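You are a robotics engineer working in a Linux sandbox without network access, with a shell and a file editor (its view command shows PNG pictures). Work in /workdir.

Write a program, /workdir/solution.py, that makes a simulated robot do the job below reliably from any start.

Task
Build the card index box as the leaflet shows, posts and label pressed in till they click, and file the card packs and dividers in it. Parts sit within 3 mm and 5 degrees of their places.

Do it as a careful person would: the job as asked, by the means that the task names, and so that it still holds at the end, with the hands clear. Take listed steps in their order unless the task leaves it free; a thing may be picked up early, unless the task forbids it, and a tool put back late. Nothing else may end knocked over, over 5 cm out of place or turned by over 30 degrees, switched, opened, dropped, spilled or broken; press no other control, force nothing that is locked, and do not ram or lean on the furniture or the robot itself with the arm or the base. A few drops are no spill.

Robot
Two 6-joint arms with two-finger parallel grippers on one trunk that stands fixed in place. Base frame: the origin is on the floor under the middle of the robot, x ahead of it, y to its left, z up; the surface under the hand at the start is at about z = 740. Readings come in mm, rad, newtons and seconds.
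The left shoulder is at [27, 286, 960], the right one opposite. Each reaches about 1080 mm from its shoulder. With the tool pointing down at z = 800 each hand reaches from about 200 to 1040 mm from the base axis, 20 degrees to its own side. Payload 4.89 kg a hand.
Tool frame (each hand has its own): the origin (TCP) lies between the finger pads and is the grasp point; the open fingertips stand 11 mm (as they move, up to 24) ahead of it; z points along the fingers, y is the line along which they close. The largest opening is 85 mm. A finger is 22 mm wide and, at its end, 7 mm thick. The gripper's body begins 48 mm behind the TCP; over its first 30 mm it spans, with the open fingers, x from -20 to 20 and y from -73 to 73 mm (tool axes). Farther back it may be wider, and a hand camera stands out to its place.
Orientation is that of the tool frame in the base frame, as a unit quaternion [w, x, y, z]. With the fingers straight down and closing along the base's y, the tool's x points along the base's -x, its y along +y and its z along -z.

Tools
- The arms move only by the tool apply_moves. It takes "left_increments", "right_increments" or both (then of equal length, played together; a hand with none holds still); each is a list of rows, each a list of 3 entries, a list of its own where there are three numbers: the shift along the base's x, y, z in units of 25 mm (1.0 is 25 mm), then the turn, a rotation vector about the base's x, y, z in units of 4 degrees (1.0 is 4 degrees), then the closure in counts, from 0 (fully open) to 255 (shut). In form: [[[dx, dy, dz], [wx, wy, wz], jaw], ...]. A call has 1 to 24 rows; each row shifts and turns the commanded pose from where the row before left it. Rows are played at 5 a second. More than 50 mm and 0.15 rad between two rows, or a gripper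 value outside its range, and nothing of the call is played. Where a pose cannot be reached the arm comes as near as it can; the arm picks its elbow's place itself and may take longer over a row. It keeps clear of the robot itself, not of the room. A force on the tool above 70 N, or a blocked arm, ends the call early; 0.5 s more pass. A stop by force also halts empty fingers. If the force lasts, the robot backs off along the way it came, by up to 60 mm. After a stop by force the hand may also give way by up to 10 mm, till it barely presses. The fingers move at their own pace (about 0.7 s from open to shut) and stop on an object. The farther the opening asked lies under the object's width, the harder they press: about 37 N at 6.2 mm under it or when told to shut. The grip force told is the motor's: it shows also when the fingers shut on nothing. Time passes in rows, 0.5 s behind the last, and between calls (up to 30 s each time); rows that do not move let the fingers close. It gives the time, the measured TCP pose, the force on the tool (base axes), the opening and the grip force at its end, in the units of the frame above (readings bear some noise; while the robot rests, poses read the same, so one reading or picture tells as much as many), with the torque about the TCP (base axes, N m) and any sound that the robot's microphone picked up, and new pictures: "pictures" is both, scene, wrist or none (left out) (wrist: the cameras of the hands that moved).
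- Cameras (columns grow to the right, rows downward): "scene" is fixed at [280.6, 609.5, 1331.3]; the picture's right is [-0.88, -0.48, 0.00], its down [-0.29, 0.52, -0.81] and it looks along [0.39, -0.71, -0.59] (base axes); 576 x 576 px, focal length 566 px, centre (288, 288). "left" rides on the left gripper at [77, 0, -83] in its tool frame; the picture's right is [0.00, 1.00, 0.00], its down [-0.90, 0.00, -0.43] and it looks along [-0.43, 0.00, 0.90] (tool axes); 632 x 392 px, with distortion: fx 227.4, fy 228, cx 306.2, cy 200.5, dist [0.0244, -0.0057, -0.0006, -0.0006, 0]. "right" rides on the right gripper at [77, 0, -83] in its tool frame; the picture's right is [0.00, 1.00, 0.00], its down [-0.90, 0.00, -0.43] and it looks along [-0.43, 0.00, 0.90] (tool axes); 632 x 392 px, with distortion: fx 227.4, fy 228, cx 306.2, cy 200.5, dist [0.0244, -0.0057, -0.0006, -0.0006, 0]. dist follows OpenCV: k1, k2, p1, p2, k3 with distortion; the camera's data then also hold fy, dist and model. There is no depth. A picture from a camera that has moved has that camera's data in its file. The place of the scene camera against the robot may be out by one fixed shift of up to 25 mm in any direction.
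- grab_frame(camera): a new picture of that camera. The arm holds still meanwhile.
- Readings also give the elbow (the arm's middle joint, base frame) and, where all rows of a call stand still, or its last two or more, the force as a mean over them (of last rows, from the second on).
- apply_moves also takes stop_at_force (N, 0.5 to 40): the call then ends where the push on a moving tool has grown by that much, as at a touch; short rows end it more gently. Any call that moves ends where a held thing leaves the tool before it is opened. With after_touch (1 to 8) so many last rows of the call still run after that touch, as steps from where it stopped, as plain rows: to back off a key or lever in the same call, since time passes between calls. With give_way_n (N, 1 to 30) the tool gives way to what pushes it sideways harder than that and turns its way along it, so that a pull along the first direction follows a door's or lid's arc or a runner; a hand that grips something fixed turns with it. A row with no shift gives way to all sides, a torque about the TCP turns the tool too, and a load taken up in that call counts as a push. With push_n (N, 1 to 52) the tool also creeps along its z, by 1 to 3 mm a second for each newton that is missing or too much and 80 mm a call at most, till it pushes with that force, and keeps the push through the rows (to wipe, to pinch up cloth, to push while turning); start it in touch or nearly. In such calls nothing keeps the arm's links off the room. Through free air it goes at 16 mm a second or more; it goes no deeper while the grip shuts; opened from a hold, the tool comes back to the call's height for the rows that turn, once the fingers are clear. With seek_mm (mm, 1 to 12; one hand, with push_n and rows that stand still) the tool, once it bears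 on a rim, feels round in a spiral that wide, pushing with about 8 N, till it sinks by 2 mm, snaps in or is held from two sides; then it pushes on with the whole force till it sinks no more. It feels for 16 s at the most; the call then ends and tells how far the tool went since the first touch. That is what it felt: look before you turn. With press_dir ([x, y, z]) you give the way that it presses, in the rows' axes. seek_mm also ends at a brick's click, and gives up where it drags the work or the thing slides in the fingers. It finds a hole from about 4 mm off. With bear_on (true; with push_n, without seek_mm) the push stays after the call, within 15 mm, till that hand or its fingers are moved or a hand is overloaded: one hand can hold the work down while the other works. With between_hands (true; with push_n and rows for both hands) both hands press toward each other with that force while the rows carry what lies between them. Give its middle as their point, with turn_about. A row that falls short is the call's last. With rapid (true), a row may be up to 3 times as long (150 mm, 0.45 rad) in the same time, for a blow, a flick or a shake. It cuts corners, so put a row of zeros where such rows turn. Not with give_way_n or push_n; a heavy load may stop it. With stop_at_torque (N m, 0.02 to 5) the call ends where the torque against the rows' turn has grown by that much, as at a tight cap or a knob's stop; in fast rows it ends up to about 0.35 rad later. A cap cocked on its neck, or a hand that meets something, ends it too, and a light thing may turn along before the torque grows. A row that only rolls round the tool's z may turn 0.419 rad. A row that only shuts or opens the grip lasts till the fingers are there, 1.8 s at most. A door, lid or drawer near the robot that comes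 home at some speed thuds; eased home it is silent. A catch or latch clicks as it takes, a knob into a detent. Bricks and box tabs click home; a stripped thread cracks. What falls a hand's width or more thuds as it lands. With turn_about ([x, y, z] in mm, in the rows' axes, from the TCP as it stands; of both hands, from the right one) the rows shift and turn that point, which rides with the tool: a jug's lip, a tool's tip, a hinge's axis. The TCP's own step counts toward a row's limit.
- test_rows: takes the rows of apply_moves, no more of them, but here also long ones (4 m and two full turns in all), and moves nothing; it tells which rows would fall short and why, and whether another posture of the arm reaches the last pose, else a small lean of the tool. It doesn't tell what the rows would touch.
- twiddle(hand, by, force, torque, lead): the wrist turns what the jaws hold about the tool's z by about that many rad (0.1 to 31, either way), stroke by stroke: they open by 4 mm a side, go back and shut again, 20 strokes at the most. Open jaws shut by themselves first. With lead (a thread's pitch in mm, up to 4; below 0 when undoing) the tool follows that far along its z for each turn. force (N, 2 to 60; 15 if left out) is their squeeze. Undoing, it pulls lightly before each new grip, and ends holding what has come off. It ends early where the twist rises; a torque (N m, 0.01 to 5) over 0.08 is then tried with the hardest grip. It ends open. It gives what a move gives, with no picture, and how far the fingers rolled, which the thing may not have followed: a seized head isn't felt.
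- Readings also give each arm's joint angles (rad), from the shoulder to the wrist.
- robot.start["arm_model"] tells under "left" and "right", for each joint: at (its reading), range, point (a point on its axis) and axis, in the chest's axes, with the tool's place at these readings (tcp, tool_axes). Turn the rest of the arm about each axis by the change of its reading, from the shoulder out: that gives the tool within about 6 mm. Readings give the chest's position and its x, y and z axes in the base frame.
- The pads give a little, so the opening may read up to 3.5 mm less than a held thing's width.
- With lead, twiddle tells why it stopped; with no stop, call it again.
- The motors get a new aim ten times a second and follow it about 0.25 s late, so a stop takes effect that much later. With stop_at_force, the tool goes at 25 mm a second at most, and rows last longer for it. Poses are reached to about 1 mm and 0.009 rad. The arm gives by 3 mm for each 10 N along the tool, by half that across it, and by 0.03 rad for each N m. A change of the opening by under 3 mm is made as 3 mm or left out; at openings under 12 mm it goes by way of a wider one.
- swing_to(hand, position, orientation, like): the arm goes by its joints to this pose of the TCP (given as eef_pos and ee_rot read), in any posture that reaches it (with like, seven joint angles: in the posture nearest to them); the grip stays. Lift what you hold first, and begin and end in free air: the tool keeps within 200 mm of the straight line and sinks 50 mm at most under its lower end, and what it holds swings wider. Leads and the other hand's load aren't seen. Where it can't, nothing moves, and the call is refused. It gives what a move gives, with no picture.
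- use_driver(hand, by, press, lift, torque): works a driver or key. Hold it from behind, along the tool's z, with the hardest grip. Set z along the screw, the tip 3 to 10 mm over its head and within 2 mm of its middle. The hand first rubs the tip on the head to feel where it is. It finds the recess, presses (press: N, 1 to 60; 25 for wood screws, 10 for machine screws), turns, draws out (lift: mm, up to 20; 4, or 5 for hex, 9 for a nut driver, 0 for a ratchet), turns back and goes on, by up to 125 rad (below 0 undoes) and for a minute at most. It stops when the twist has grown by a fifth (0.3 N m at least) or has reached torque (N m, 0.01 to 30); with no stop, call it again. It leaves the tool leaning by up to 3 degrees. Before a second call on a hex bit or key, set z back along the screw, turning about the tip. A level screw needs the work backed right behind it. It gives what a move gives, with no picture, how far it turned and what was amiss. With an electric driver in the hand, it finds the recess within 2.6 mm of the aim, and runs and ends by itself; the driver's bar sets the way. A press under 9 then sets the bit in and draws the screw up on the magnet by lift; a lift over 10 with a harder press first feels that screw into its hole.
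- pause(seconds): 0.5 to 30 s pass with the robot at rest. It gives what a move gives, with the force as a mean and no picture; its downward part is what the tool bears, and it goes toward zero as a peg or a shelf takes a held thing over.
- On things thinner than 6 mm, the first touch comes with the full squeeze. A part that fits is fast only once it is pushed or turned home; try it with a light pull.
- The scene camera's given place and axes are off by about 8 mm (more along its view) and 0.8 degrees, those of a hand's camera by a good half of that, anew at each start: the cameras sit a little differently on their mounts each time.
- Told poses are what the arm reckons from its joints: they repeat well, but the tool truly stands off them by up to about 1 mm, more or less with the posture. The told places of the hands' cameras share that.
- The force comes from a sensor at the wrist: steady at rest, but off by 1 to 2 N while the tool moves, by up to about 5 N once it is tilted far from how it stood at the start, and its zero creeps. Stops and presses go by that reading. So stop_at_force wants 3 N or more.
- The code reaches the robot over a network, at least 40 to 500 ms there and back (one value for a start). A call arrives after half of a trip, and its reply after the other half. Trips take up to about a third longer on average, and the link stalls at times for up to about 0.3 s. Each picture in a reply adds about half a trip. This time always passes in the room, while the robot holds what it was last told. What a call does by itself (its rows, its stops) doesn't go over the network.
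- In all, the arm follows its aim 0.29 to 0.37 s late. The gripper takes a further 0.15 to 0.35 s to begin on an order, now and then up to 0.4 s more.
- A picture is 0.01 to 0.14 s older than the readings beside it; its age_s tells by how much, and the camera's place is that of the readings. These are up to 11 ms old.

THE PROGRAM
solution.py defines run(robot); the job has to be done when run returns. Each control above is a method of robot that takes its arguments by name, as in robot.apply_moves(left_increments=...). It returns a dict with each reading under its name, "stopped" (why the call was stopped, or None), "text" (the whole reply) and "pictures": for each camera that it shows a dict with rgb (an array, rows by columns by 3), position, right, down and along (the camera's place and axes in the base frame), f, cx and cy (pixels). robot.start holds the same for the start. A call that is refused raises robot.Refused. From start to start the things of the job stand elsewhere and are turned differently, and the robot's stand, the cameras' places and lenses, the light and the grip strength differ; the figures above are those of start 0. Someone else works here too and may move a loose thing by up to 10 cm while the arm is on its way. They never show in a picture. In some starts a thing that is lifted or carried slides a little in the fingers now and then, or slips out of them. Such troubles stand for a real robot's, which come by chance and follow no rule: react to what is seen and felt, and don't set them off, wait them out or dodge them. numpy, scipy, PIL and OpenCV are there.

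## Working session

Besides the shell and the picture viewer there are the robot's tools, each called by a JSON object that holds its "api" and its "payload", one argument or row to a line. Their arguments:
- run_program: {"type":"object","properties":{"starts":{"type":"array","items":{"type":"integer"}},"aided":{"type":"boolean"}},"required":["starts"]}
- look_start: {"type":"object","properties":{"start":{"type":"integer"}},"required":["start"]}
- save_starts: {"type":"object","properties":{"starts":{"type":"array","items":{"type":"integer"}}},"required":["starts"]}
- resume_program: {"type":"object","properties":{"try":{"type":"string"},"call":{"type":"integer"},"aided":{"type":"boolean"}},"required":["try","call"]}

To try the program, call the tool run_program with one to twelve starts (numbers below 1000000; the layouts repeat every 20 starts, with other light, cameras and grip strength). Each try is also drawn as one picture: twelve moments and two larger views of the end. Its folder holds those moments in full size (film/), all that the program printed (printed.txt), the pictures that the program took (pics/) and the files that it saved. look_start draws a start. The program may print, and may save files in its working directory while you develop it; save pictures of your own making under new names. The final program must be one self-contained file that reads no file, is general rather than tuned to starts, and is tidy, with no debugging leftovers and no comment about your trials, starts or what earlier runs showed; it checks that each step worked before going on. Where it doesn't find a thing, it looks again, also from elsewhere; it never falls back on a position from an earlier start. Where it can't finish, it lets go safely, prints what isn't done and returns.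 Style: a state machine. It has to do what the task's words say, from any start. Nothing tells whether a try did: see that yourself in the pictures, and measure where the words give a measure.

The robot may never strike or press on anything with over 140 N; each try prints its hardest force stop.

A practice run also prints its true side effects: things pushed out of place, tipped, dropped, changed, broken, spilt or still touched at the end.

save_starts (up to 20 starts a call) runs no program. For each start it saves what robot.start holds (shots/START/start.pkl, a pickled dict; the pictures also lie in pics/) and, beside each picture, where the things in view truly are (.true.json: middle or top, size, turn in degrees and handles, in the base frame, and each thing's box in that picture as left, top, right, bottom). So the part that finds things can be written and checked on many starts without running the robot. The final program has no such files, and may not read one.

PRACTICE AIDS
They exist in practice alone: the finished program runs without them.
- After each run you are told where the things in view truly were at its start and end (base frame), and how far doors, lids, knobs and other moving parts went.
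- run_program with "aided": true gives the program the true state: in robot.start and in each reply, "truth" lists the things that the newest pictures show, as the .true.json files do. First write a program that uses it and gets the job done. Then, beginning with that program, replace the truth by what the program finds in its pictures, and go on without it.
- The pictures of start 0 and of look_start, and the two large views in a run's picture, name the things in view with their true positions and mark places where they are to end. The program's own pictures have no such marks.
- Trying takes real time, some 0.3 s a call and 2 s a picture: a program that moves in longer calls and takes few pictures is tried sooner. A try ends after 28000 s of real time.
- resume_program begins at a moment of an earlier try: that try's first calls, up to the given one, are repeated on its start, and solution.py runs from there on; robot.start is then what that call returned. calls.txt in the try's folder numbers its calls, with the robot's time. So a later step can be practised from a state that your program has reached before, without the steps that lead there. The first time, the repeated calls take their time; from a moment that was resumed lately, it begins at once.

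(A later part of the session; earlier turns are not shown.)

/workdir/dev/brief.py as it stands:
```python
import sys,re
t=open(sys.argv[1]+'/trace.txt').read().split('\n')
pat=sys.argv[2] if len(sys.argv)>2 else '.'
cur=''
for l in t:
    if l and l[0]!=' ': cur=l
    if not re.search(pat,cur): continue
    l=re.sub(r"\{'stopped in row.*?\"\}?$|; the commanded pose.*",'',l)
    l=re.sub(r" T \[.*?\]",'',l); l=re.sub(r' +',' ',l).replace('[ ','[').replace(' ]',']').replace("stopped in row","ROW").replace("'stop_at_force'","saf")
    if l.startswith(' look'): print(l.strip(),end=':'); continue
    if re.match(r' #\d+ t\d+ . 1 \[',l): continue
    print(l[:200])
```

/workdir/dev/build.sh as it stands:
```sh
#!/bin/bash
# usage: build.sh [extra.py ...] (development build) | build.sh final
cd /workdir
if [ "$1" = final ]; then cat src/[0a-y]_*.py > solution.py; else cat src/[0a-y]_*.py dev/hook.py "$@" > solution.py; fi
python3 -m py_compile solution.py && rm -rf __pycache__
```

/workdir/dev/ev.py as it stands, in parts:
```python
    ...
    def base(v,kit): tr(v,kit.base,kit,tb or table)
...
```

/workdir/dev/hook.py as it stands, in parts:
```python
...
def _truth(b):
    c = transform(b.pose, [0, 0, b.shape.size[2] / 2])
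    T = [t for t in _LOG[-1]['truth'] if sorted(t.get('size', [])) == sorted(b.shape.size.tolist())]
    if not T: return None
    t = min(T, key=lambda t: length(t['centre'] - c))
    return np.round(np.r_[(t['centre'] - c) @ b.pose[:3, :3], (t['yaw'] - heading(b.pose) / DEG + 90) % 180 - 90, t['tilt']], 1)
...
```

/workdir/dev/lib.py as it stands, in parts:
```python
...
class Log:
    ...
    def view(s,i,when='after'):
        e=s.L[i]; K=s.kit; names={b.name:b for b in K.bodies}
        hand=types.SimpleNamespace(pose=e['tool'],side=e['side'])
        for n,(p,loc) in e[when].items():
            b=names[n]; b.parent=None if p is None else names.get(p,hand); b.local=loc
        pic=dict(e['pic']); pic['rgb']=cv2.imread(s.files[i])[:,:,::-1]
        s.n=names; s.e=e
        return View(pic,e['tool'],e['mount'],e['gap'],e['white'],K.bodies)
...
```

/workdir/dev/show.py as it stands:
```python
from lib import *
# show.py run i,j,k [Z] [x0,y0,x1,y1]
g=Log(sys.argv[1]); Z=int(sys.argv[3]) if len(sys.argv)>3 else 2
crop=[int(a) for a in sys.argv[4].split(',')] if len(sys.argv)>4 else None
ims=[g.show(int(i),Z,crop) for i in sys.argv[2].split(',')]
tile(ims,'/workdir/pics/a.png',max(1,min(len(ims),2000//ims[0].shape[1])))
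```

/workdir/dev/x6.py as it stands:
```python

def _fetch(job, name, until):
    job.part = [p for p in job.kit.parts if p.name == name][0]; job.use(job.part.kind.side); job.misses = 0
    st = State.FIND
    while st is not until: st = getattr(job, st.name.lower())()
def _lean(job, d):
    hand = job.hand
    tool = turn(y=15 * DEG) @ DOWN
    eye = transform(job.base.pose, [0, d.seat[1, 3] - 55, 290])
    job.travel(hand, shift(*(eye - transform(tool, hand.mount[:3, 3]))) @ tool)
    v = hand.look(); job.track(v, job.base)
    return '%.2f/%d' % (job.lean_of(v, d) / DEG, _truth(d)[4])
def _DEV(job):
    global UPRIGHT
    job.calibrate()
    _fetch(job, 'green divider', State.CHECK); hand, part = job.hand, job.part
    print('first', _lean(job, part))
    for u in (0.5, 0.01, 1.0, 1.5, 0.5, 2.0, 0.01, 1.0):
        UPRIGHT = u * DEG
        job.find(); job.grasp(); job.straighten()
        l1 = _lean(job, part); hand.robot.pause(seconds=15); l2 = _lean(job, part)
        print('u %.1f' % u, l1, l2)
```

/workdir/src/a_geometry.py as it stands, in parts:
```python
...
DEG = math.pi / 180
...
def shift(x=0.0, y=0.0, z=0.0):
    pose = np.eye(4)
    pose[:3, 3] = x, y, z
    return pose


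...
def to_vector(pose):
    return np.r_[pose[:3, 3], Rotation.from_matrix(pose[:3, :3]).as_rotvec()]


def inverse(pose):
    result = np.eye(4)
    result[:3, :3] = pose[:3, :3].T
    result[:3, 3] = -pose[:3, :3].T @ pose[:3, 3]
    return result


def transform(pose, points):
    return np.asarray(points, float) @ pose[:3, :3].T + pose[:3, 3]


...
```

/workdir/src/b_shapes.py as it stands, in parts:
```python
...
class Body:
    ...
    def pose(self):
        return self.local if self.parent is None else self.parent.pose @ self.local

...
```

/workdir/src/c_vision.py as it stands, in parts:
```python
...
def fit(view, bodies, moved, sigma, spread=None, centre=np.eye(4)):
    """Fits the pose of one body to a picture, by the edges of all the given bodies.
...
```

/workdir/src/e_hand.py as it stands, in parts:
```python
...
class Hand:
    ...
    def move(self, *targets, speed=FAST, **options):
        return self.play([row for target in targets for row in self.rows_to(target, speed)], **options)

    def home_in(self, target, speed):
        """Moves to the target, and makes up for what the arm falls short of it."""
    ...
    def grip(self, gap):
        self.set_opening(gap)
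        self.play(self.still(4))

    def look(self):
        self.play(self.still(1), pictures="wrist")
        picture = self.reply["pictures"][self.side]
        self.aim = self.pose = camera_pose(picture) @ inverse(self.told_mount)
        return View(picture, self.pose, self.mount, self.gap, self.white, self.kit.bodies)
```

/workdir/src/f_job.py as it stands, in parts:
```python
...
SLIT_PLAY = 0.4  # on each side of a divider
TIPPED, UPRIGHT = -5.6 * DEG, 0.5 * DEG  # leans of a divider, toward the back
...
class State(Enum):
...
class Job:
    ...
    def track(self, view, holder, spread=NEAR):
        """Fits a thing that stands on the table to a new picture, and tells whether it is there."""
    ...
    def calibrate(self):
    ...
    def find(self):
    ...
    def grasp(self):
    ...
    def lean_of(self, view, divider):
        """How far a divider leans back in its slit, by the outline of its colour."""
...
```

{"api": "run_program", "payload": {
  "starts": [11,19],
  "aided": true
}}

```text
start 11: the program ran to its end; ended at 484 s after 201 calls; force stops 0; side effects: none; picture: runs/019_start11/film.png
truly, at the start (base frame, mm): index box base middle [669.0, 14.0, 748.0], turned 178.0 degrees; long box panel middle [530.0, 255.0, 775.0], turned -90.0 degrees; short box panel middle [572.0, 255.0, 775.0], turned -90.0 degrees; long box panel middle [614.0, 255.0, 775.0], turned -90.0 degrees; short box panel middle [656.0, 255.0, 775.0], turned -90.0 degrees; red divider middle [695.0, 255.0, 795.0], turned -90.0 degrees; blue divider middle [737.0, 255.0, 795.0], turned -90.0 degrees; green divider middle [779.0, 255.0, 795.0], turned -90.0 degrees; pink card pack middle [769.0, -215.0, 784.0], turned -90.0 degrees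; blue card pack middle [713.0, -215.0, 784.0], turned -90.0 degrees; green card pack middle [657.0, -215.0, 784.0], turned -90.0 degrees; grooved corner post middle [595.0, -149.0, 780.0], turned -90.0 degrees; grooved corner post middle [595.0, -193.0, 780.0], turned -90.0 degrees; grooved corner post middle [595.0, -237.0, 780.0], turned -90.0 degrees; grooved corner post middle [595.0, -281.0, 780.0], turned -90.0 degrees; brass label holder middle [537.0, -215.0, 763.0], turned -90.0 degrees
truly, at the end (base frame, mm): index box base middle [669.0, 14.0, 748.0], turned 178.0 degrees; long box panel middle [530.0, 255.0, 775.0], turned -90.0 degrees; short box panel middle [572.0, 255.0, 775.0], turned -90.0 degrees; long box panel middle [614.0, 255.0, 775.0], turned -90.0 degrees; short box panel middle [656.0, 255.0, 775.0], turned -90.0 degrees; red divider middle [695.0, 255.0, 795.0], turned -90.0 degrees; blue divider middle [737.0, 255.0, 795.0], turned -90.0 degrees; green divider middle [668.0, -20.0, 797.0], turned 178.0 degrees; pink card pack middle [769.0, -215.0, 784.0], turned -90.0 degrees; blue card pack middle [713.0, -215.0, 784.0], turned -90.0 degrees; green card pack middle [657.0, -215.0, 784.0], turned -90.0 degrees; grooved corner post middle [595.0, -149.0, 780.0], turned -90.0 degrees; grooved corner post middle [595.0, -193.0, 780.0], turned -90.0 degrees; grooved corner post middle [595.0, -237.0, 780.0], turned -90.0 degrees; grooved corner post middle [595.0, -281.0, 780.0], turned -90.0 degrees; brass label holder middle [537.0, -215.0, 763.0], turned -90.0 degrees
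first 6.25/6
u 0.5 1.25/1 1.25/1
u 0.0 6.25/6 6.25/6
u 1.0 1.25/1 1.25/1
u 1.5 1.50/1 1.50/1
u 0.5 0.75/1 0.75/1
u 2.0 6.25/6 6.25/6
u 0.0 6.25/6 6.25/6
u 1.0 6.25/6 6.25/6
cpu 13 s, 201 calls, 52 looks

start 19: the program ran to its end; ended at 575 s after 212 calls; force stops 0; side effects: none; picture: runs/019_start19/film.png
truly, at the start (base frame, mm): index box base middle [732.0, -54.0, 748.0], turned -166.0 degrees; long box panel middle [630.0, 205.0, 775.0], turned -90.0 degrees; short box panel middle [672.0, 205.0, 775.0], turned -90.0 degrees; long box panel middle [714.0, 205.0, 775.0], turned -90.0 degrees; short box panel middle [756.0, 205.0, 775.0], turned -90.0 degrees; red divider middle [795.0, 205.0, 795.0], turned -90.0 degrees; blue divider middle [837.0, 205.0, 795.0], turned -90.0 degrees; green divider middle [879.0, 205.0, 795.0], turned -90.0 degrees; pink card pack middle [869.0, -265.0, 784.0], turned -90.0 degrees; blue card pack middle [813.0, -265.0, 784.0], turned -90.0 degrees; green card pack middle [757.0, -265.0, 784.0], turned -90.0 degrees; grooved corner post middle [695.0, -199.0, 780.0], turned -90.0 degrees; grooved corner post middle [695.0, -243.0, 780.0], turned -90.0 degrees; grooved corner post middle [695.0, -287.0, 780.0], turned -90.0 degrees; grooved corner post middle [695.0, -331.0, 780.0], turned -90.0 degrees; brass label holder middle [637.0, -265.0, 763.0], turned -90.0 degrees
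truly, at the end (base frame, mm): index box base middle [732.0, -54.0, 748.0], turned -166.0 degrees; long box panel middle [630.0, 205.0, 775.0], turned -90.0 degrees; short box panel middle [672.0, 205.0, 775.0], turned -90.0 degrees; long box panel middle [714.0, 205.0, 775.0], turned -90.0 degrees; short box panel middle [756.0, 205.0, 775.0], turned -90.0 degrees; red divider middle [795.0, 205.0, 795.0], turned -90.0 degrees; blue divider middle [837.0, 205.0, 795.0], turned -90.0 degrees; green divider middle [739.0, -83.0, 797.0], turned -166.0 degrees; pink card pack middle [869.0, -265.0, 784.0], turned -90.0 degrees; blue card pack middle [813.0, -265.0, 784.0], turned -90.0 degrees; green card pack middle [757.0, -265.0, 784.0], turned -90.0 degrees; grooved corner post middle [695.0, -199.0, 780.0], turned -90.0 degrees; grooved corner post middle [695.0, -243.0, 780.0], turned -90.0 degrees; grooved corner post middle [695.0, -287.0, 780.0], turned -90.0 degrees; grooved corner post middle [695.0, -331.0, 780.0], turned -90.0 degrees; brass label holder middle [637.0, -265.0, 763.0], turned -90.0 degrees
first 2.00/2
u 0.5 1.50/1 1.50/1
u 0.0 6.25/6 6.00/6
u 1.0 1.50/1 1.25/1
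u 1.5 6.00/6 6.25/6
u 0.5 6.00/6 6.00/6
u 2.0 6.00/6 6.00/6
u 0.0 6.25/6 6.25/6
u 1.0 1.00/1 1.00/1
cpu 13 s, 212 calls, 52 looks
```

```bash
cd /workdir; python3 - <<'E'
import pickle,numpy as np
np.set_printoptions(precision=3,suppress=True)
s=pickle.load(open('shots/0/start.pkl','rb'))
for h in ('left','right'):
    m=s['arm_model'][h]
    for k in m: print(h,k,np.array(m[k]).round(2).tolist())
E
```

```text
left at [0.24, 0.09, 0.0, 1.69, 1.78, 1.57, 0.24]
left range [[-2.97, 2.97], [-1.66, 1.95], [0.0, 0.0], [0.03, 2.86], [-1.15, 4.76], [-2.97, 2.97], [-3.05, 3.05]]
left point [[60.0, 420.0, 0.0], [27.2, 286.0, 0.0], [27.2, 286.0, 0.0], [96.0, 404.0, 423.2], [468.6, 312.8, 342.4], [438.4, 189.4, 342.4], [535.6, 165.6, 242.5]]
left axis [[0.0, 0.0, -1.0], [0.24, 0.97, 0.0], [0.0, 0.0, 0.0], [0.24, 0.97, 0.0], [-0.24, -0.97, 0.0], [0.97, -0.24, 0.0], [-0.0, 0.0, 1.0]]Traceback (most recent call last):
  File "<stdin>", line 6, in <module>
numpy._core._exceptions._UFuncOutputCastingError: Cannot cast ufunc 'multiply' output from dtype('float64') to dtype('bool') with casting rule 'same_kind'
```

```bash
cd /workdir; python3 dev/brief.py runs/019_start19 'STRAIGHTEN' | cut -c1-150 | sed -n 1,64p
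```

```text
STRAIGHTEN green divider
look 18: fit base 1 sup 0.95 [0.1 -0.02 0.05 -0. -0. 0.]
 #60 t145 l 2 [697.8 -84.3 853.9] e [0.78 0.39 -2.08] F [-0.1 -0.2 0.4] gap 8.1 0.0 
 #61 t147 l 3 [696.5 -81.6 853.4] e [0.3 -0.26 -2.58] F [0. -0.2 0.4] gap 8.1 0.0 
 #62 t148 l 2 [696.1 -80.8 856.1] e [0.19 0.27 -2.47] F [0.1 0.3 0.3] gap 8.1 0.1 
 #66 t153 l 3 [699.3 -91.8 853.7] e [0.38 0.75 -2.28] F [0. 0.5 0.2] gap 8.1 0.1 
 #67 t155 l 3 [700.5 -95.3 853.5] e [0.77 0.61 -2.48] F [0.2 0.6 0.1] gap 8.1 0.0 
 #68 t156 l 2 [699.3 -95.7 856.] e [0.34 0.81 -2.47] F [0.2 0.2 -0.1] gap 8.1 0.2 
 #69 t159 l 7 [699.1 -92.5 874.] e [0.09 0.44 -1.98] F [0.1 0.1 0.2] gap 8.1 0.1 
 #70 t162 l 10 [763.6 -21.5 927.9] e [0.27 0.93 -1.89] F [0.1 0.2 0.5] gap 8.1 0.1 
look 19: fit base 1 sup 0.96 [0.11 0.66 0.03 0. 0. -0.07]
 lean green divider 2.00 sup 0.86 0.91 [0.9 -0.7 -0. 0.5 2.]
STRAIGHTEN green divider
look 21: fit base 1 sup 0.96 [-0.46 0.22 0.04 -0. -0. 0.1]
 #77 t176 l 2 [697.4 -84.8 855.8] e [0.06 -0.07 -0.17] F [0.2 -0.3 0.5] gap 28.1 0.1 
 #78 t179 l 9 [693.7 -71.2 856.3] e [-0.47 0.46 0.33] F [0.3 -0.5 0.3] gap 28.1 0.1 
 #83 t186 l 6 [698.8 -92.7 855.8] e [-0.44 -0.11 -0.17] F [0.1 0.8 0.3] gap 28.1 0.1 
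 #84 t189 l 9 [702.1 -106.4 856.4] e [-0.3 -0.73 0.43] F [-0.2 0.6 0.2] gap 28.1 0.1 
 #86 t193 l 9 [699.4 -93.5 876.2] e [0.07 -0.52 0.23] F [0. 0. -0.2] gap 28.1 0.0 
 #87 t196 l 10 [763.8 -22.3 929.6] e [0.4 0.03 -0.18] F [-1. 0.1 0.4] gap 28.1 0.0 
look 22: fit base 1 sup 0.97 [0.39 0.53 0.05 0. 0. -0.08]
 lean green divider 1.50 sup 0.80 0.84 [0.7 -1.3 -0.1 0.5 1.]
 #90 t217 l 10 [763.1 -23.1 928.8] e [0. -0.25 -0.99] F [-0.3 0. 0.7] gap 28.1 0.1 
look 23: fit base 1 sup 0.96 [-0. 0.04 0.04 0. 0. 0.01]
 lean green divider 1.50 sup 0.84 0.78 [0.7 -1.4 -0.1 0.5 1.]
STRAIGHTEN green divider
look 25: fit base 1 sup 0.95 [-0.28 -0.24 0.04 -0. -0. 0.1]
 #97 t230 l 2 [697.7 -85. 856.1] e [0.58 -0.3 0.13] F [0.2 0.2 0.5] gap 28.1 0.0 
 #98 t233 l 9 [693.4 -71.3 856.3] e [-0.56 0.32 0.33] F [-0.4 0.3 0.4] gap 28.1 0.0 
 #102 t239 l 6 [698.2 -91.9 856.1] e [-0.67 0.03 0.13] F [0. 1.1 -0.2] gap 28.1 0.0 
 #103 t242 l 9 [702.4 -105.5 855.8] e [0.36 -0.5 -0.17] F [0. 0.7 0.8] gap 28.1 0.0 
 #105 t246 l 9 [698.8 -93. 876.] e [-0.17 -0.68 0.03] F [0. 0.2 0.1] gap 28.1 0.1 
 #106 t249 l 10 [764. -23. 929.4] e [0.64 -0.61 -0.38] F [-0.4 0.2 0.6] gap 28.1 0.1 
look 26: fit base 1 sup 0.95 [0.25 0.74 0.04 0. 0. -0.08]
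 lean green divider 6.25 sup 0.84 0.91 [0.6 -0.7 0.1 0.5 6.]
 #109 t270 l 10 [762.3 -23. 929.7] e [-0.73 -0.03 -0.08] F [-0.4 0.3 0.3] gap 28.1 0.0 
look 27: fit base 1 sup 0.98 [-0.04 -0.43 0.05 0. 0. 0.01]
 lean green divider 6.00 sup 0.84 0.91 [0.6 -0.1 0.2 0.5 6.]
STRAIGHTEN green divider
look 29: fit base 1 sup 0.95 [-0.3 0. 0.05 -0. -0. 0.12]
 #116 t283 l 2 [697.4 -84.9 855.5] e [0.14 -0.01 -0.48] F [-0.1 0.1 0.3] gap 28.1 0.0 
 #117 t286 l 9 [693.8 -71.6 855.7] e [-0.29 0.22 -0.28] F [0.1 0. 0.5] gap 28.1 0.0 
 #118 t288 l 6 [698.9 -93.3 855.3] e [-0.43 0.1 -0.68] F [-0.2 0.7 0.] gap 28.1 0.1 
 #119 t291 l 9 [703. -106.2 855.7] e [0.5 0.27 -0.28] F [-0.1 0.8 0.1] gap 28.1 0.0 
 #120 t294 l 9 [699.5 -94.1 875.9] e [0.08 -0.31 -0.08] F [-0.1 0.4 0.3] gap 28.1 0.0 
 #121 t297 l 10 [763.3 -22.7 929.4] e [-0.01 -0.22 -0.39] F [-0.4 0.4 0.8] gap 28.1 0.2 
look 30: fit base 1 sup 0.97 [0.29 0.3 0.05 0. 0. -0.12]
 lean green divider 1.50 sup 0.82 0.79 [0.6 -1.2 -0.1 0.5 1.]
 #124 t318 l 10 [763.2 -22.9 929.6] e [0.07 -0.1 -0.19] F [-0.3 0.2 0.8] gap 28.1 0.0 
look 31: fit base 1 sup 0.97 [0.06 0. 0.04 0. 0. -0.]
 lean green divider 1.25 sup 0.83 0.71 [0.6 -1. -0.1 0.5 1.]
STRAIGHTEN green divider
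look 33: fit base 1 sup 0.95 [-0.46 0.46 0.04 -0. -0. 0.08]
 #131 t331 l 2 [697. -85.1 856.3] e [-0.24 -0.19 0.33] F [-0.5 0.2 0.3] gap 28.1 0.0 
 #132 t334 l 9 [693. -71.4 856.6] e [-1.08 0.44 0.63] F [0.5 0. 0.2] gap 28.1 0.0 
 #134 t338 l 6 [698.6 -93.4 855.6] e [-0.86 0.66 -0.37] F [-0.2 0.8 0.2] gap 28.1 0.1 
 #135 t341 l 9 [701.7 -106.9 856.3] e [-0.92 0.24 0.33] F [-0.2 0.8 0.2] gap 28.1 0.0 
 #137 t345 l 9 [699. -94.4 876.3] e [-0.55 0.05 0.33] F [-0.2 0.5 0.] gap 28.1 0.2 
 #138 t348 l 10 [762.7 -21.8 929.8] e [-0.6 0.7 0.02] F [-0.8 0.3 0.4] gap 28.1 0.1 
look 34: fit base 1 sup 0.96 [0.25 0.15 0.03 0. 0. -0.08]
 lean green divider 6.00 sup 0.85 0.91 [0.6 -0.2 0.2 0.5 6.]
 #141 t368 l 10 [763.1 -23.2 929.9] e [-0.07 -0.48 0.13] F [-0.4 0.3 0.8] gap 28.1 0.0 
look 35: fit base 1 sup 0.98 [-0.06 0.26 0.05 0. 0. -0.01]
 lean green divider 6.25 sup 0.85 0.91 [0.7 -0.6 0.1 0.5 6.]
```

```bash
cd /workdir; sed -n '1,/^def _DEV/p' dev/x6.py | head -n -1 > dev/x7.py; cat >> dev/x7.py <<'E'
def _here(job, d):
    hand = job.hand; aim = hand.aim
    v = hand.look(); hand.aim = aim
    seat = job.base.pose @ d.seat
    y = transform(inverse(seat), hand.pose[:3, 3])[1]
    l = job.lean_of(v, d) / DEG; d.local = d.seat
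    return '(%.1f: %.2f/%d)' % (y, l, _truth(d)[4])
def _DEV(job):
    job.calibrate()
    _fetch(job, 'green divider', State.CHECK); hand, part = job.hand, job.part
    print('first', _lean(job, part))
    for n in range(4):
        job.find(); job.grasp()
        part.local = part.seat
        job.track(hand.look(), job.base)
        lever, play = 76, hand.gap / 2 - 1
        out = []
        for lean in (-5.6, -3, -2, -1.3, -0.6, 0, 0.5):
            side = -1 if lean < -5 else 1
            target = part.pose @ shift(y=side * (SLIT_PLAY + play) + lever * lean * DEG) @ job.grip
            hand.move(target, speed=1.5)
            out.append('%.1f' % lean + _here(job, part))
        clear = part.pose @ shift(y=SLIT_PLAY + lever * UPRIGHT) @ job.grip
        hand.move(clear, speed=1.5); out.append('clear' + _here(job, part))
        hand.move(shift(z=20) @ clear, speed=4); out.append('up' + _here(job, part))
        print(' '.join(out), _lean(job, part))
E
dev/build.sh dev/x7.py
```

```text
(no output)
```

{"api": "run_program", "payload": {
  "starts": [19],
  "aided": true
}}

```text
start 19: the program ran to its end; ended at 362 s after 168 calls; force stops 0; side effects: none; picture: runs/020_start19/film.png
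truly, at the start (base frame, mm): index box base middle [732.0, -54.0, 748.0], turned -166.0 degrees; long box panel middle [630.0, 205.0, 775.0], turned -90.0 degrees; short box panel middle [672.0, 205.0, 775.0], turned -90.0 degrees; long box panel middle [714.0, 205.0, 775.0], turned -90.0 degrees; short box panel middle [756.0, 205.0, 775.0], turned -90.0 degrees; red divider middle [795.0, 205.0, 795.0], turned -90.0 degrees; blue divider middle [837.0, 205.0, 795.0], turned -90.0 degrees; green divider middle [879.0, 205.0, 795.0], turned -90.0 degrees; pink card pack middle [869.0, -265.0, 784.0], turned -90.0 degrees; blue card pack middle [813.0, -265.0, 784.0], turned -90.0 degrees; green card pack middle [757.0, -265.0, 784.0], turned -90.0 degrees; grooved corner post middle [695.0, -199.0, 780.0], turned -90.0 degrees; grooved corner post middle [695.0, -243.0, 780.0], turned -90.0 degrees; grooved corner post middle [695.0, -287.0, 780.0], turned -90.0 degrees; grooved corner post middle [695.0, -331.0, 780.0], turned -90.0 degrees; brass label holder middle [637.0, -265.0, 763.0], turned -90.0 degrees
truly, at the end (base frame, mm): index box base middle [732.0, -54.0, 748.0], turned -166.0 degrees; long box panel middle [630.0, 205.0, 775.0], turned -90.0 degrees; short box panel middle [672.0, 205.0, 775.0], turned -90.0 degrees; long box panel middle [714.0, 205.0, 775.0], turned -90.0 degrees; short box panel middle [756.0, 205.0, 775.0], turned -90.0 degrees; red divider middle [795.0, 205.0, 795.0], turned -90.0 degrees; blue divider middle [837.0, 205.0, 795.0], turned -90.0 degrees; green divider middle [740.0, -87.0, 797.0], turned -166.0 degrees; pink card pack middle [869.0, -265.0, 784.0], turned -90.0 degrees; blue card pack middle [813.0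, -265.0, 784.0], turned -90.0 degrees; green card pack middle [757.0, -265.0, 784.0], turned -90.0 degrees; grooved corner post middle [695.0, -199.0, 780.0], turned -90.0 degrees; grooved corner post middle [695.0, -243.0, 780.0], turned -90.0 degrees; grooved corner post middle [695.0, -287.0, 780.0], turned -90.0 degrees; grooved corner post middle [695.0, -331.0, 780.0], turned -90.0 degrees; brass label holder middle [637.0, -265.0, 763.0], turned -90.0 degrees
first 1.25/1
-5.6(-21.0: -6.00/6) -3.0(9.0: -2.50/3) -2.0(10.1: -1.75/2) -1.3(11.1: -1.00/1) -0.6(12.0: -0.50/1) 0.0(12.9: 6.25/6) 0.5(12.9: 6.25/6) clear(0.3: 6.00/6) up(0.4: 6.25/6) 6.00/6
-5.6(-20.2: -6.00/6) -3.0(9.6: -2.00/2) -2.0(10.4: -1.25/2) -1.3(11.7: -0.50/1) -0.6(12.6: 0.00/0) 0.0(13.6: 0.25/0) 0.5(14.8: 1.00/1) clear(1.4: 1.00/1) up(1.5: 1.25/1) 1.25/1
-5.6(-21.5: -6.25/6) -3.0(8.6: -2.50/3) -2.0(9.7: -2.00/2) -1.3(10.6: -1.50/2) -0.6(11.8: -0.50/1) 0.0(12.5: 0.00/0) 0.5(12.5: -0.25/0) clear(0.3: -6.25/6) up(0.2: -6.25/6) -6.00/6
-5.6(-21.0: -6.25/6) -3.0(8.6: -2.75/3) -2.0(10.3: -1.75/2) -1.3(11.3: -1.00/1) -0.6(12.4: -0.25/1) 0.0(13.3: 0.00/0) 0.5(13.3: 6.25/6) clear(0.4: 6.00/6) up(0.9: 6.25/6) 6.00/6
cpu 16 s, 168 calls, 68 looks
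```

```bash
cd /workdir; cat > dev/t7.py <<'E'
from lib import *
g=Log(sys.argv[1])
for i in range(int(sys.argv[2]),int(sys.argv[3])):
    v=g.view(i); d=g.n['green divider']; B=g.n['base']
    if d.parent is not B: continue
    fit(v,[B],B,(2,2,1,.003,.003,.02))
    s=fit(v,[d],d,(1,1,0.05,0.02,0.0002,0.005),None,shift(z=8))
    r=inverse(d.seat)@d.local
    ys=[transform(r,[x,0,z])[1] for x,z in ((-63,0),(63,0),(-63,8),(63,8),(42,98))]
    print(i,'sup %.2f'%s,'lean %.2f'%(-to_vector(r)[3]/DEG),'x %.2f'%r[0,3],np.round(ys,2),'cam',transform(inverse(B.pose@d.seat),v.camera[:3,3]).round(0))
E
python3 dev/t7.py 020_start19 19 68; python3 dev/show.py 020_start19 25,26 3 150,60,470,392
```

```text
19 sup 0.87 lean 0.73 x -0.29 [0.29 0.29 0.39 0.39 1.54] cam [ 12. -67. 279.]
20 sup 0.90 lean 0.66 x -0.28 [0.5  0.47 0.6  0.56 1.6 ] cam [ 40. -52. 236.]
21 sup 0.76 lean -0.65 x -0.18 [ 0.67  0.89  0.58  0.8  -0.26] cam [118.  -2. 191.]
22 sup 0.90 lean -6.30 x 0.29 [  0.21   0.33  -0.67  -0.55 -10.45] cam [117. -23. 192.]
23 sup 0.84 lean -2.65 x 0.65 [ 0.53  0.5   0.16  0.13 -4.03] cam [117.   8. 192.]
24 sup 0.84 lean -2.02 x 0.52 [ 0.4   0.37  0.11  0.09 -3.08] cam [117.   8. 192.]
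25 sup 0.87 lean -1.45 x 0.52 [ 0.19  0.37 -0.01  0.16 -2.14] cam [117.   9. 192.]
26 sup 0.87 lean -0.84 x 0.46 [ 0.21  0.36  0.09  0.25 -1.1 ] cam [117.  11. 192.]
27 sup 0.92 lean 6.12 x 0.20 [-0.31 -0.62  0.55  0.24  9.88] cam [117.  11. 192.]
28 sup 0.92 lean 6.15 x 0.25 [-0.38 -0.66  0.47  0.2   9.88] cam [117.  11. 192.]
29 sup 0.87 lean 6.13 x 0.14 [-0.47 -0.73  0.38  0.12  9.77] cam [117.  -1. 192.]
30 sup 0.91 lean 6.10 x -0.07 [-0.35 -0.58  0.5   0.27  9.88] cam [117.  -1. 211.]
31 sup 0.85 lean 5.99 x -0.21 [-0.51 -0.55  0.33  0.28  9.69] cam [ 12. -67. 282.]
32 sup 0.90 lean 5.90 x -0.23 [-0.25 -0.33  0.58  0.49  9.76] cam [ 40. -52. 236.]
33 sup 0.67 lean -0.28 x -0.21 [-0.35 -0.09 -0.39 -0.13 -0.62] cam [118.  -2. 191.]
34 sup 0.82 lean -6.31 x 0.18 [  0.31   0.35  -0.57  -0.53 -10.42] cam [116. -23. 191.]
35 sup 0.87 lean -2.33 x 0.76 [ 0.28  0.43 -0.04  0.11 -3.58] cam [118.   7. 192.]
36 sup 0.84 lean -1.78 x 0.75 [ 0.35  0.49  0.1   0.24 -2.57] cam [118.   8. 192.]
37 sup 0.90 lean -1.11 x 0.61 [ 0.32  0.31  0.17  0.15 -1.6 ] cam [118.   9. 192.]
38 sup 0.90 lean -0.60 x 0.59 [ 0.45  0.38  0.37  0.29 -0.63] cam [118.  10. 192.]
39 sup 0.90 lean 0.04 x 0.42 [0.53 0.38 0.54 0.39 0.48] cam [118.  11. 192.]
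40 sup 0.85 lean 0.89 x 0.51 [0.24 0.1  0.36 0.22 1.64] cam [118.  12. 192.]
41 sup 0.89 lean 0.86 x 0.57 [0.44 0.11 0.56 0.23 1.64] cam [117.  -1. 191.]
42 sup 0.92 lean 0.92 x 0.14 [0.33 0.08 0.46 0.21 1.7 ] cam [117.  -1. 211.]
43 sup 0.83 lean 0.75 x -0.32 [0.35 0.25 0.46 0.36 1.56] cam [ 12. -67. 281.]
44 sup 0.92 lean 0.70 x -0.30 [0.46 0.44 0.56 0.54 1.64] cam [ 40. -51. 237.]
45 sup 0.80 lean -0.90 x 0.22 [ 0.99  1.07  0.87  0.94 -0.49] cam [118.  -2. 192.]
46 sup 0.85 lean -6.15 x 0.36 [  0.09   0.09  -0.77  -0.77 -10.41] cam [117. -24. 191.]
47 sup 0.84 lean -3.01 x 0.56 [ 0.53  0.52  0.11  0.1  -4.63] cam [117.   6. 191.]
48 sup 0.87 lean -2.11 x 0.36 [ 0.3   0.25  0.01 -0.04 -3.35] cam [118.   7. 191.]
49 sup 0.87 lean -1.58 x 0.16 [ 0.25  0.28  0.03  0.06 -2.43] cam [118.   8. 191.]
50 sup 0.90 lean -0.88 x 0.12 [ 0.35  0.18  0.23  0.06 -1.29] cam [118.   9. 191.]
51 sup 0.87 lean 0.02 x 0.16 [0.41 0.3  0.41 0.31 0.35] cam [118.  10. 191.]
52 sup 0.92 lean -0.20 x -0.32 [ 0.07  0.08  0.04  0.05 -0.28] cam [118.  11. 191.]
53 sup 0.84 lean -6.45 x 0.43 [  0.66   0.78  -0.24  -0.12 -10.25] cam [118.  -2. 191.]
54 sup 0.88 lean -6.43 x -0.12 [  0.63   0.6   -0.27  -0.29 -10.37] cam [118.  -2. 211.]
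55 sup 0.89 lean -6.17 x -1.01 [  0.29   0.11  -0.57  -0.75 -10.39] cam [ 12. -68. 281.]
56 sup 0.93 lean -6.41 x -0.54 [  0.63   0.64  -0.26  -0.25 -10.3 ] cam [ 40. -50. 236.]
57 sup 0.54 lean 0.19 x 0.42 [ 0.49 -0.24  0.51 -0.21  0.2 ] cam [117.  -2. 191.]
58 sup 0.85 lean -6.33 x 0.07 [  0.04   0.36  -0.84  -0.52 -10.49] cam [117. -23. 191.]
59 sup 0.85 lean -2.73 x -0.02 [ 0.24  0.22 -0.14 -0.17 -4.45] cam [118.   7. 191.]
60 sup 0.84 lean -1.79 x 0.59 [ 0.36  0.27  0.11  0.02 -2.77] cam [118.   8. 191.]
61 sup 0.87 lean -1.37 x 0.62 [ 0.25  0.48  0.06  0.29 -1.9 ] cam [117.   9. 191.]
62 sup 0.89 lean -0.69 x 0.47 [ 0.25  0.35  0.15  0.25 -0.85] cam [117.  10. 191.]
63 sup 0.85 lean -0.10 x 0.29 [0.29 0.36 0.27 0.35 0.18] cam [117.  11. 192.]
64 sup 0.92 lean 6.12 x 0.13 [-0.51 -0.68  0.34  0.17  9.79] cam [117.  11. 192.]
65 sup 0.91 lean 6.14 x 0.21 [-0.5  -0.82  0.36  0.04  9.73] cam [117.  -1. 191.]
66 sup 0.90 lean 6.20 x 0.18 [-0.49 -0.82  0.38  0.04  9.81] cam [117.  -1. 211.]
67 sup 0.84 lean 5.86 x -0.29 [-0.31 -0.3   0.51  0.52  9.7 ] cam [ 13. -67. 281.]
```

View /workdir/pics/a.png

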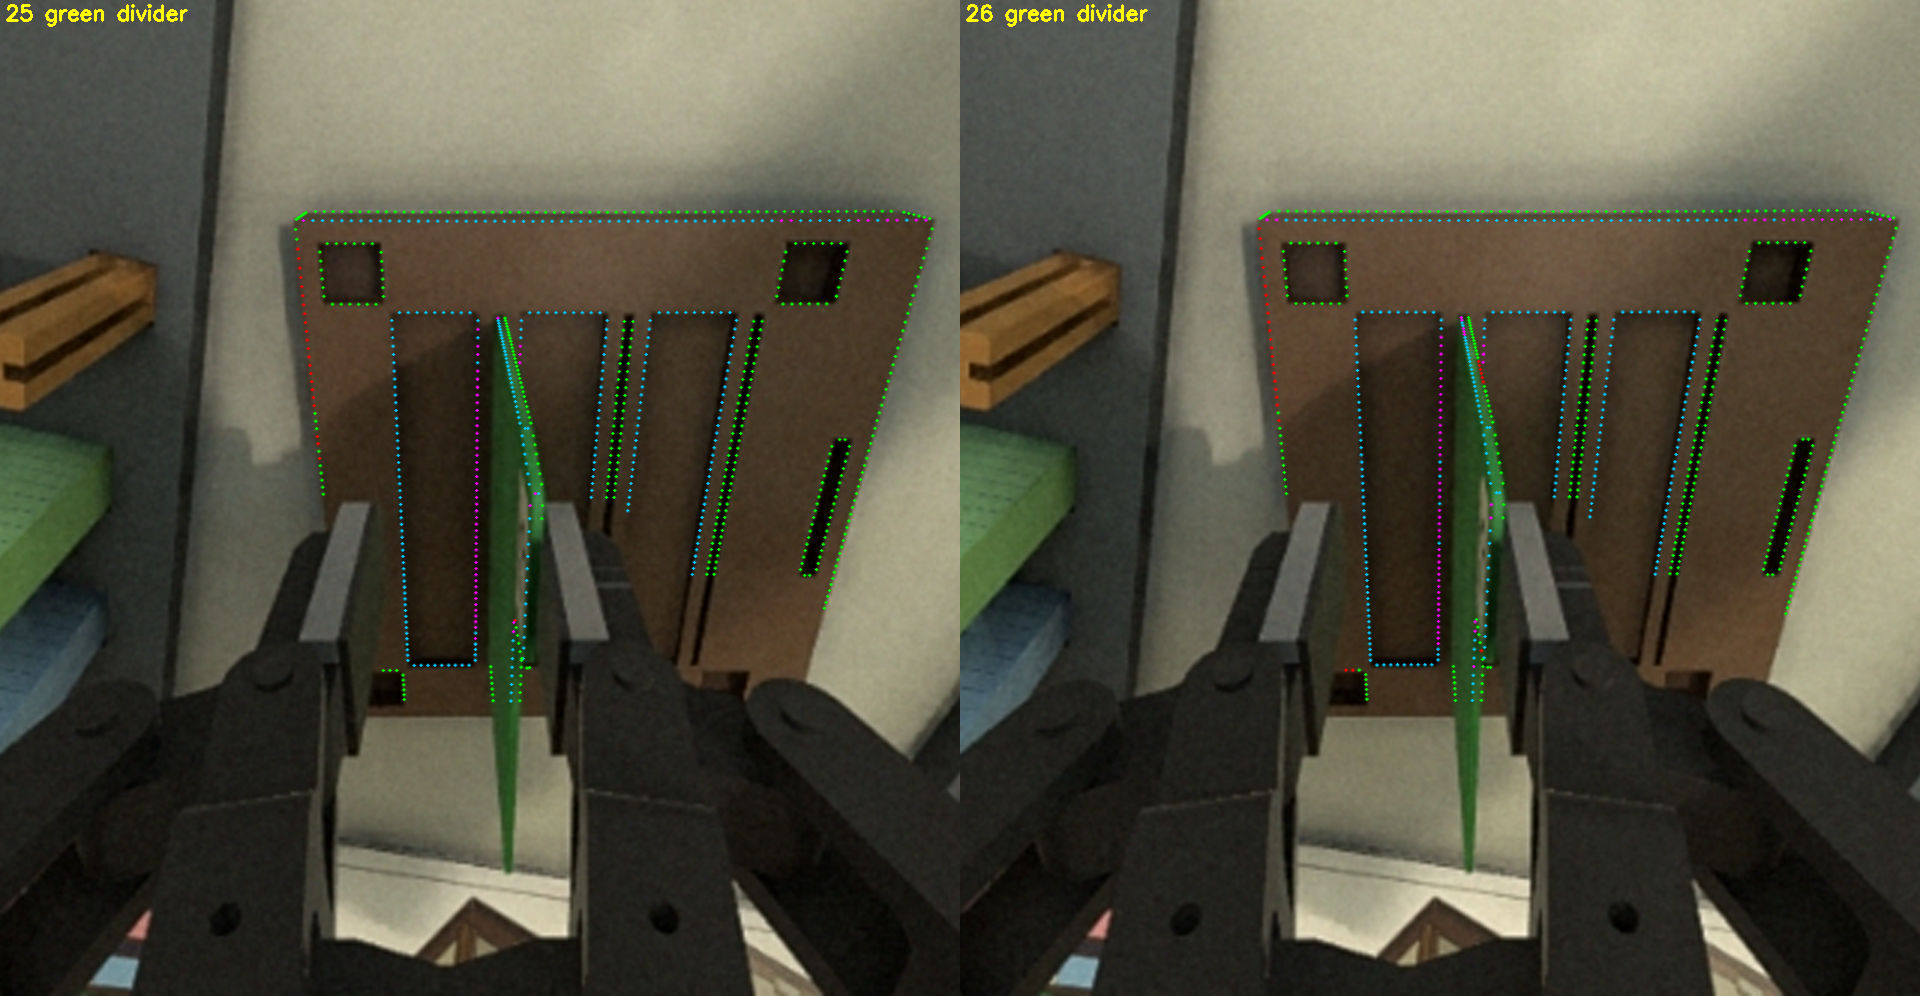

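```bash
cd /workdir; sed -n '1,/^def _DEV/p' dev/x7.py | head -n -1 > dev/x8.py; cat >> dev/x8.py <<'E'
def _DEV(job):
    job.calibrate()
    _fetch(job, 'green divider', State.STRAIGHTEN); hand, part = job.hand, job.part
    part.local = part.seat
    job.track(hand.look(), job.base)
    for n, u in enumerate((0.7, 0.3, 1.1) * 5):
        part.local = part.seat
        hand.grip(4.5)
        lever, play = 76, hand.gap / 2 - 1
        out = ['gap %.1f' % hand.gap]
        for lean in (-5.6, u):
            side = -1 if lean < -5 else 1
            target = part.pose @ shift(y=side * (SLIT_PLAY + play) + lever * lean * DEG) @ job.grip
            hand.home_in(target, speed=1.5)
        out.append('%.1f' % u + _here(job, part))
        hand.grip(28)
        out.append('open' + _here(job, part))
        hand.robot.pause(seconds=4)
        out.append('later' + _here(job, part))
        print(' '.join(out))
        hand.move(part.pose @ job.grip)
    hand.move(shift(z=30) @ hand.aim)
E
dev/build.sh dev/x8.py
```

```text
(no output)
```

{"api": "run_program", "payload": {
  "starts": [19,11],
  "aided": true
}}

```text
start 19: the program ran to its end; ended at 554 s after 264 calls; force stops 0; side effects: none; picture: runs/021_start19/film.png
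truly, at the start (base frame, mm): index box base middle [732.0, -54.0, 748.0], turned -166.0 degrees; long box panel middle [630.0, 205.0, 775.0], turned -90.0 degrees; short box panel middle [672.0, 205.0, 775.0], turned -90.0 degrees; long box panel middle [714.0, 205.0, 775.0], turned -90.0 degrees; short box panel middle [756.0, 205.0, 775.0], turned -90.0 degrees; red divider middle [795.0, 205.0, 795.0], turned -90.0 degrees; blue divider middle [837.0, 205.0, 795.0], turned -90.0 degrees; green divider middle [879.0, 205.0, 795.0], turned -90.0 degrees; pink card pack middle [869.0, -265.0, 784.0], turned -90.0 degrees; blue card pack middle [813.0, -265.0, 784.0], turned -90.0 degrees; green card pack middle [757.0, -265.0, 784.0], turned -90.0 degrees; grooved corner post middle [695.0, -199.0, 780.0], turned -90.0 degrees; grooved corner post middle [695.0, -243.0, 780.0], turned -90.0 degrees; grooved corner post middle [695.0, -287.0, 780.0], turned -90.0 degrees; grooved corner post middle [695.0, -331.0, 780.0], turned -90.0 degrees; brass label holder middle [637.0, -265.0, 763.0], turned -90.0 degrees
truly, at the end (base frame, mm): index box base middle [732.0, -54.0, 748.0], turned -166.0 degrees; long box panel middle [630.0, 205.0, 775.0], turned -90.0 degrees; short box panel middle [672.0, 205.0, 775.0], turned -90.0 degrees; long box panel middle [714.0, 205.0, 775.0], turned -90.0 degrees; short box panel middle [756.0, 205.0, 775.0], turned -90.0 degrees; red divider middle [795.0, 205.0, 795.0], turned -90.0 degrees; blue divider middle [837.0, 205.0, 795.0], turned -90.0 degrees; green divider middle [740.0, -87.0, 797.0], turned -166.0 degrees; pink card pack middle [869.0, -265.0, 784.0], turned -90.0 degrees; blue card pack middle [813.0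, -265.0, 784.0], turned -90.0 degrees; green card pack middle [757.0, -265.0, 784.0], turned -90.0 degrees; grooved corner post middle [695.0, -199.0, 780.0], turned -90.0 degrees; grooved corner post middle [695.0, -243.0, 780.0], turned -90.0 degrees; grooved corner post middle [695.0, -287.0, 780.0], turned -90.0 degrees; grooved corner post middle [695.0, -331.0, 780.0], turned -90.0 degrees; brass label holder middle [637.0, -265.0, 763.0], turned -90.0 degrees
gap 4.1 0.7(2.5: 2.00/2) open(2.5: 6.00/6) later(2.5: 6.00/6)
gap 4.1 0.3(1.8: 0.50/1) open(1.8: 0.25/1) later(1.8: 0.50/1)
gap 4.3 1.1(3.0: 1.25/2) open(2.5: 1.75/2) later(2.5: 1.75/2)
gap 4.9 0.7(2.3: 2.25/2) open(2.3: 6.00/6) later(2.2: 6.00/6)
gap 5.7 0.3(2.4: 1.00/1) open(2.4: 1.00/1) later(2.5: 1.00/1)
gap 4.9 1.1(3.2: 3.00/3) open(3.2: 6.00/6) later(3.2: 6.00/6)
gap 4.1 0.7(2.3: 2.00/2) open(2.3: 6.25/6) later(2.3: 6.25/6)
gap 4.1 0.3(2.2: 2.00/2) open(2.2: 6.25/6) later(2.2: 6.25/6)
gap 4.3 1.1(2.7: 2.25/2) open(2.7: 6.25/6) later(2.7: 6.25/6)
gap 4.9 0.7(3.0: 2.75/3) open(3.0: 6.00/6) later(3.0: 6.00/6)
gap 5.7 0.3(2.8: 2.75/3) open(2.8: 6.00/6) later(2.8: 6.00/6)
gap 5.1 1.1(2.8: 2.50/3) open(2.8: 5.75/6) later(2.8: 5.75/6)
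gap 4.1 0.7(1.7: 1.50/2) open(1.7: 6.00/6) later(1.7: 6.00/6)
gap 4.3 0.3(1.8: 1.75/2) open(1.8: 6.00/6) later(1.8: 6.00/6)
gap 4.3 1.1(2.7: 2.25/3) open(2.7: 6.00/6) later(2.7: 6.00/6)
cpu 17 s, 264 calls, 64 looks

start 11: the program ran to its end; ended at 452 s after 263 calls; force stops 0; side effects: none; picture: runs/021_start11/film.png
truly, at the start (base frame, mm): index box base middle [669.0, 14.0, 748.0], turned 178.0 degrees; long box panel middle [530.0, 255.0, 775.0], turned -90.0 degrees; short box panel middle [572.0, 255.0, 775.0], turned -90.0 degrees; long box panel middle [614.0, 255.0, 775.0], turned -90.0 degrees; short box panel middle [656.0, 255.0, 775.0], turned -90.0 degrees; red divider middle [695.0, 255.0, 795.0], turned -90.0 degrees; blue divider middle [737.0, 255.0, 795.0], turned -90.0 degrees; green divider middle [779.0, 255.0, 795.0], turned -90.0 degrees; pink card pack middle [769.0, -215.0, 784.0], turned -90.0 degrees; blue card pack middle [713.0, -215.0, 784.0], turned -90.0 degrees; green card pack middle [657.0, -215.0, 784.0], turned -90.0 degrees; grooved corner post middle [595.0, -149.0, 780.0], turned -90.0 degrees; grooved corner post middle [595.0, -193.0, 780.0], turned -90.0 degrees; grooved corner post middle [595.0, -237.0, 780.0], turned -90.0 degrees; grooved corner post middle [595.0, -281.0, 780.0], turned -90.0 degrees; brass label holder middle [537.0, -215.0, 763.0], turned -90.0 degrees
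truly, at the end (base frame, mm): index box base middle [668.0, 15.0, 748.0], turned 178.0 degrees; long box panel middle [530.0, 255.0, 775.0], turned -90.0 degrees; short box panel middle [572.0, 255.0, 775.0], turned -90.0 degrees; long box panel middle [614.0, 255.0, 775.0], turned -90.0 degrees; short box panel middle [656.0, 255.0, 775.0], turned -90.0 degrees; red divider middle [695.0, 255.0, 795.0], turned -90.0 degrees; blue divider middle [737.0, 255.0, 795.0], turned -90.0 degrees; green divider middle [667.0, -20.0, 797.0], turned 178.0 degrees; pink card pack middle [769.0, -215.0, 784.0], turned -90.0 degrees; blue card pack middle [713.0, -215.0, 784.0], turned -90.0 degrees; green card pack middle [657.0, -215.0, 784.0], turned -90.0 degrees; grooved corner post middle [595.0, -149.0, 780.0], turned -90.0 degrees; grooved corner post middle [595.0, -193.0, 780.0], turned -90.0 degrees; grooved corner post middle [595.0, -237.0, 780.0], turned -90.0 degrees; grooved corner post middle [595.0, -281.0, 780.0], turned -90.0 degrees; brass label holder middle [537.0, -215.0, 763.0], turned -90.0 degrees
gap 6.1 0.7(3.5: 1.00/1) open(3.5: 1.00/1) later(3.5: 1.00/1)
gap 6.1 0.3(3.6: 3.75/3) open(3.6: 6.50/6) later(3.6: 6.50/6)
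gap 6.1 1.1(4.2: 4.00/4) open(4.2: 6.50/6) later(4.2: 6.50/6)
gap 4.1 0.7(3.1: 2.75/2) open(3.1: 6.25/6) later(3.1: 6.25/6)
gap 4.1 0.3(1.7: 1.00/1) open(1.7: 1.00/1) later(1.7: 1.00/1)
gap 4.1 1.1(2.4: 2.25/2) open(2.4: 6.00/6) later(2.4: 6.00/6)
gap 4.4 0.7(2.5: 1.25/1) open(2.4: 1.25/1) later(2.4: 1.25/1)
gap 4.8 0.3(2.5: 0.75/1) open(1.8: 1.00/1) later(1.8: 1.00/1)
gap 5.4 1.1(3.3: 3.25/3) open(3.3: 6.25/6) later(3.3: 6.25/6)
gap 5.4 0.7(3.4: 3.25/3) open(3.4: 6.25/6) later(3.4: 6.25/6)
gap 4.8 0.3(2.5: 2.50/2) open(2.0: 6.25/6) later(2.0: 6.25/6)
gap 4.1 1.1(2.7: 2.25/2) open(2.7: 6.25/6) later(2.7: 6.25/6)
gap 4.4 0.7(2.9: 1.25/1) open(2.9: 1.25/1) later(2.9: 1.25/1)
gap 4.8 0.3(2.8: 1.50/1) open(2.8: 1.50/1) later(2.8: 1.50/1)
gap 5.1 1.1(3.3: 3.25/3) open(3.4: 6.25/6) later(3.3: 6.25/6)
cpu 17 s, 263 calls, 64 looks
```

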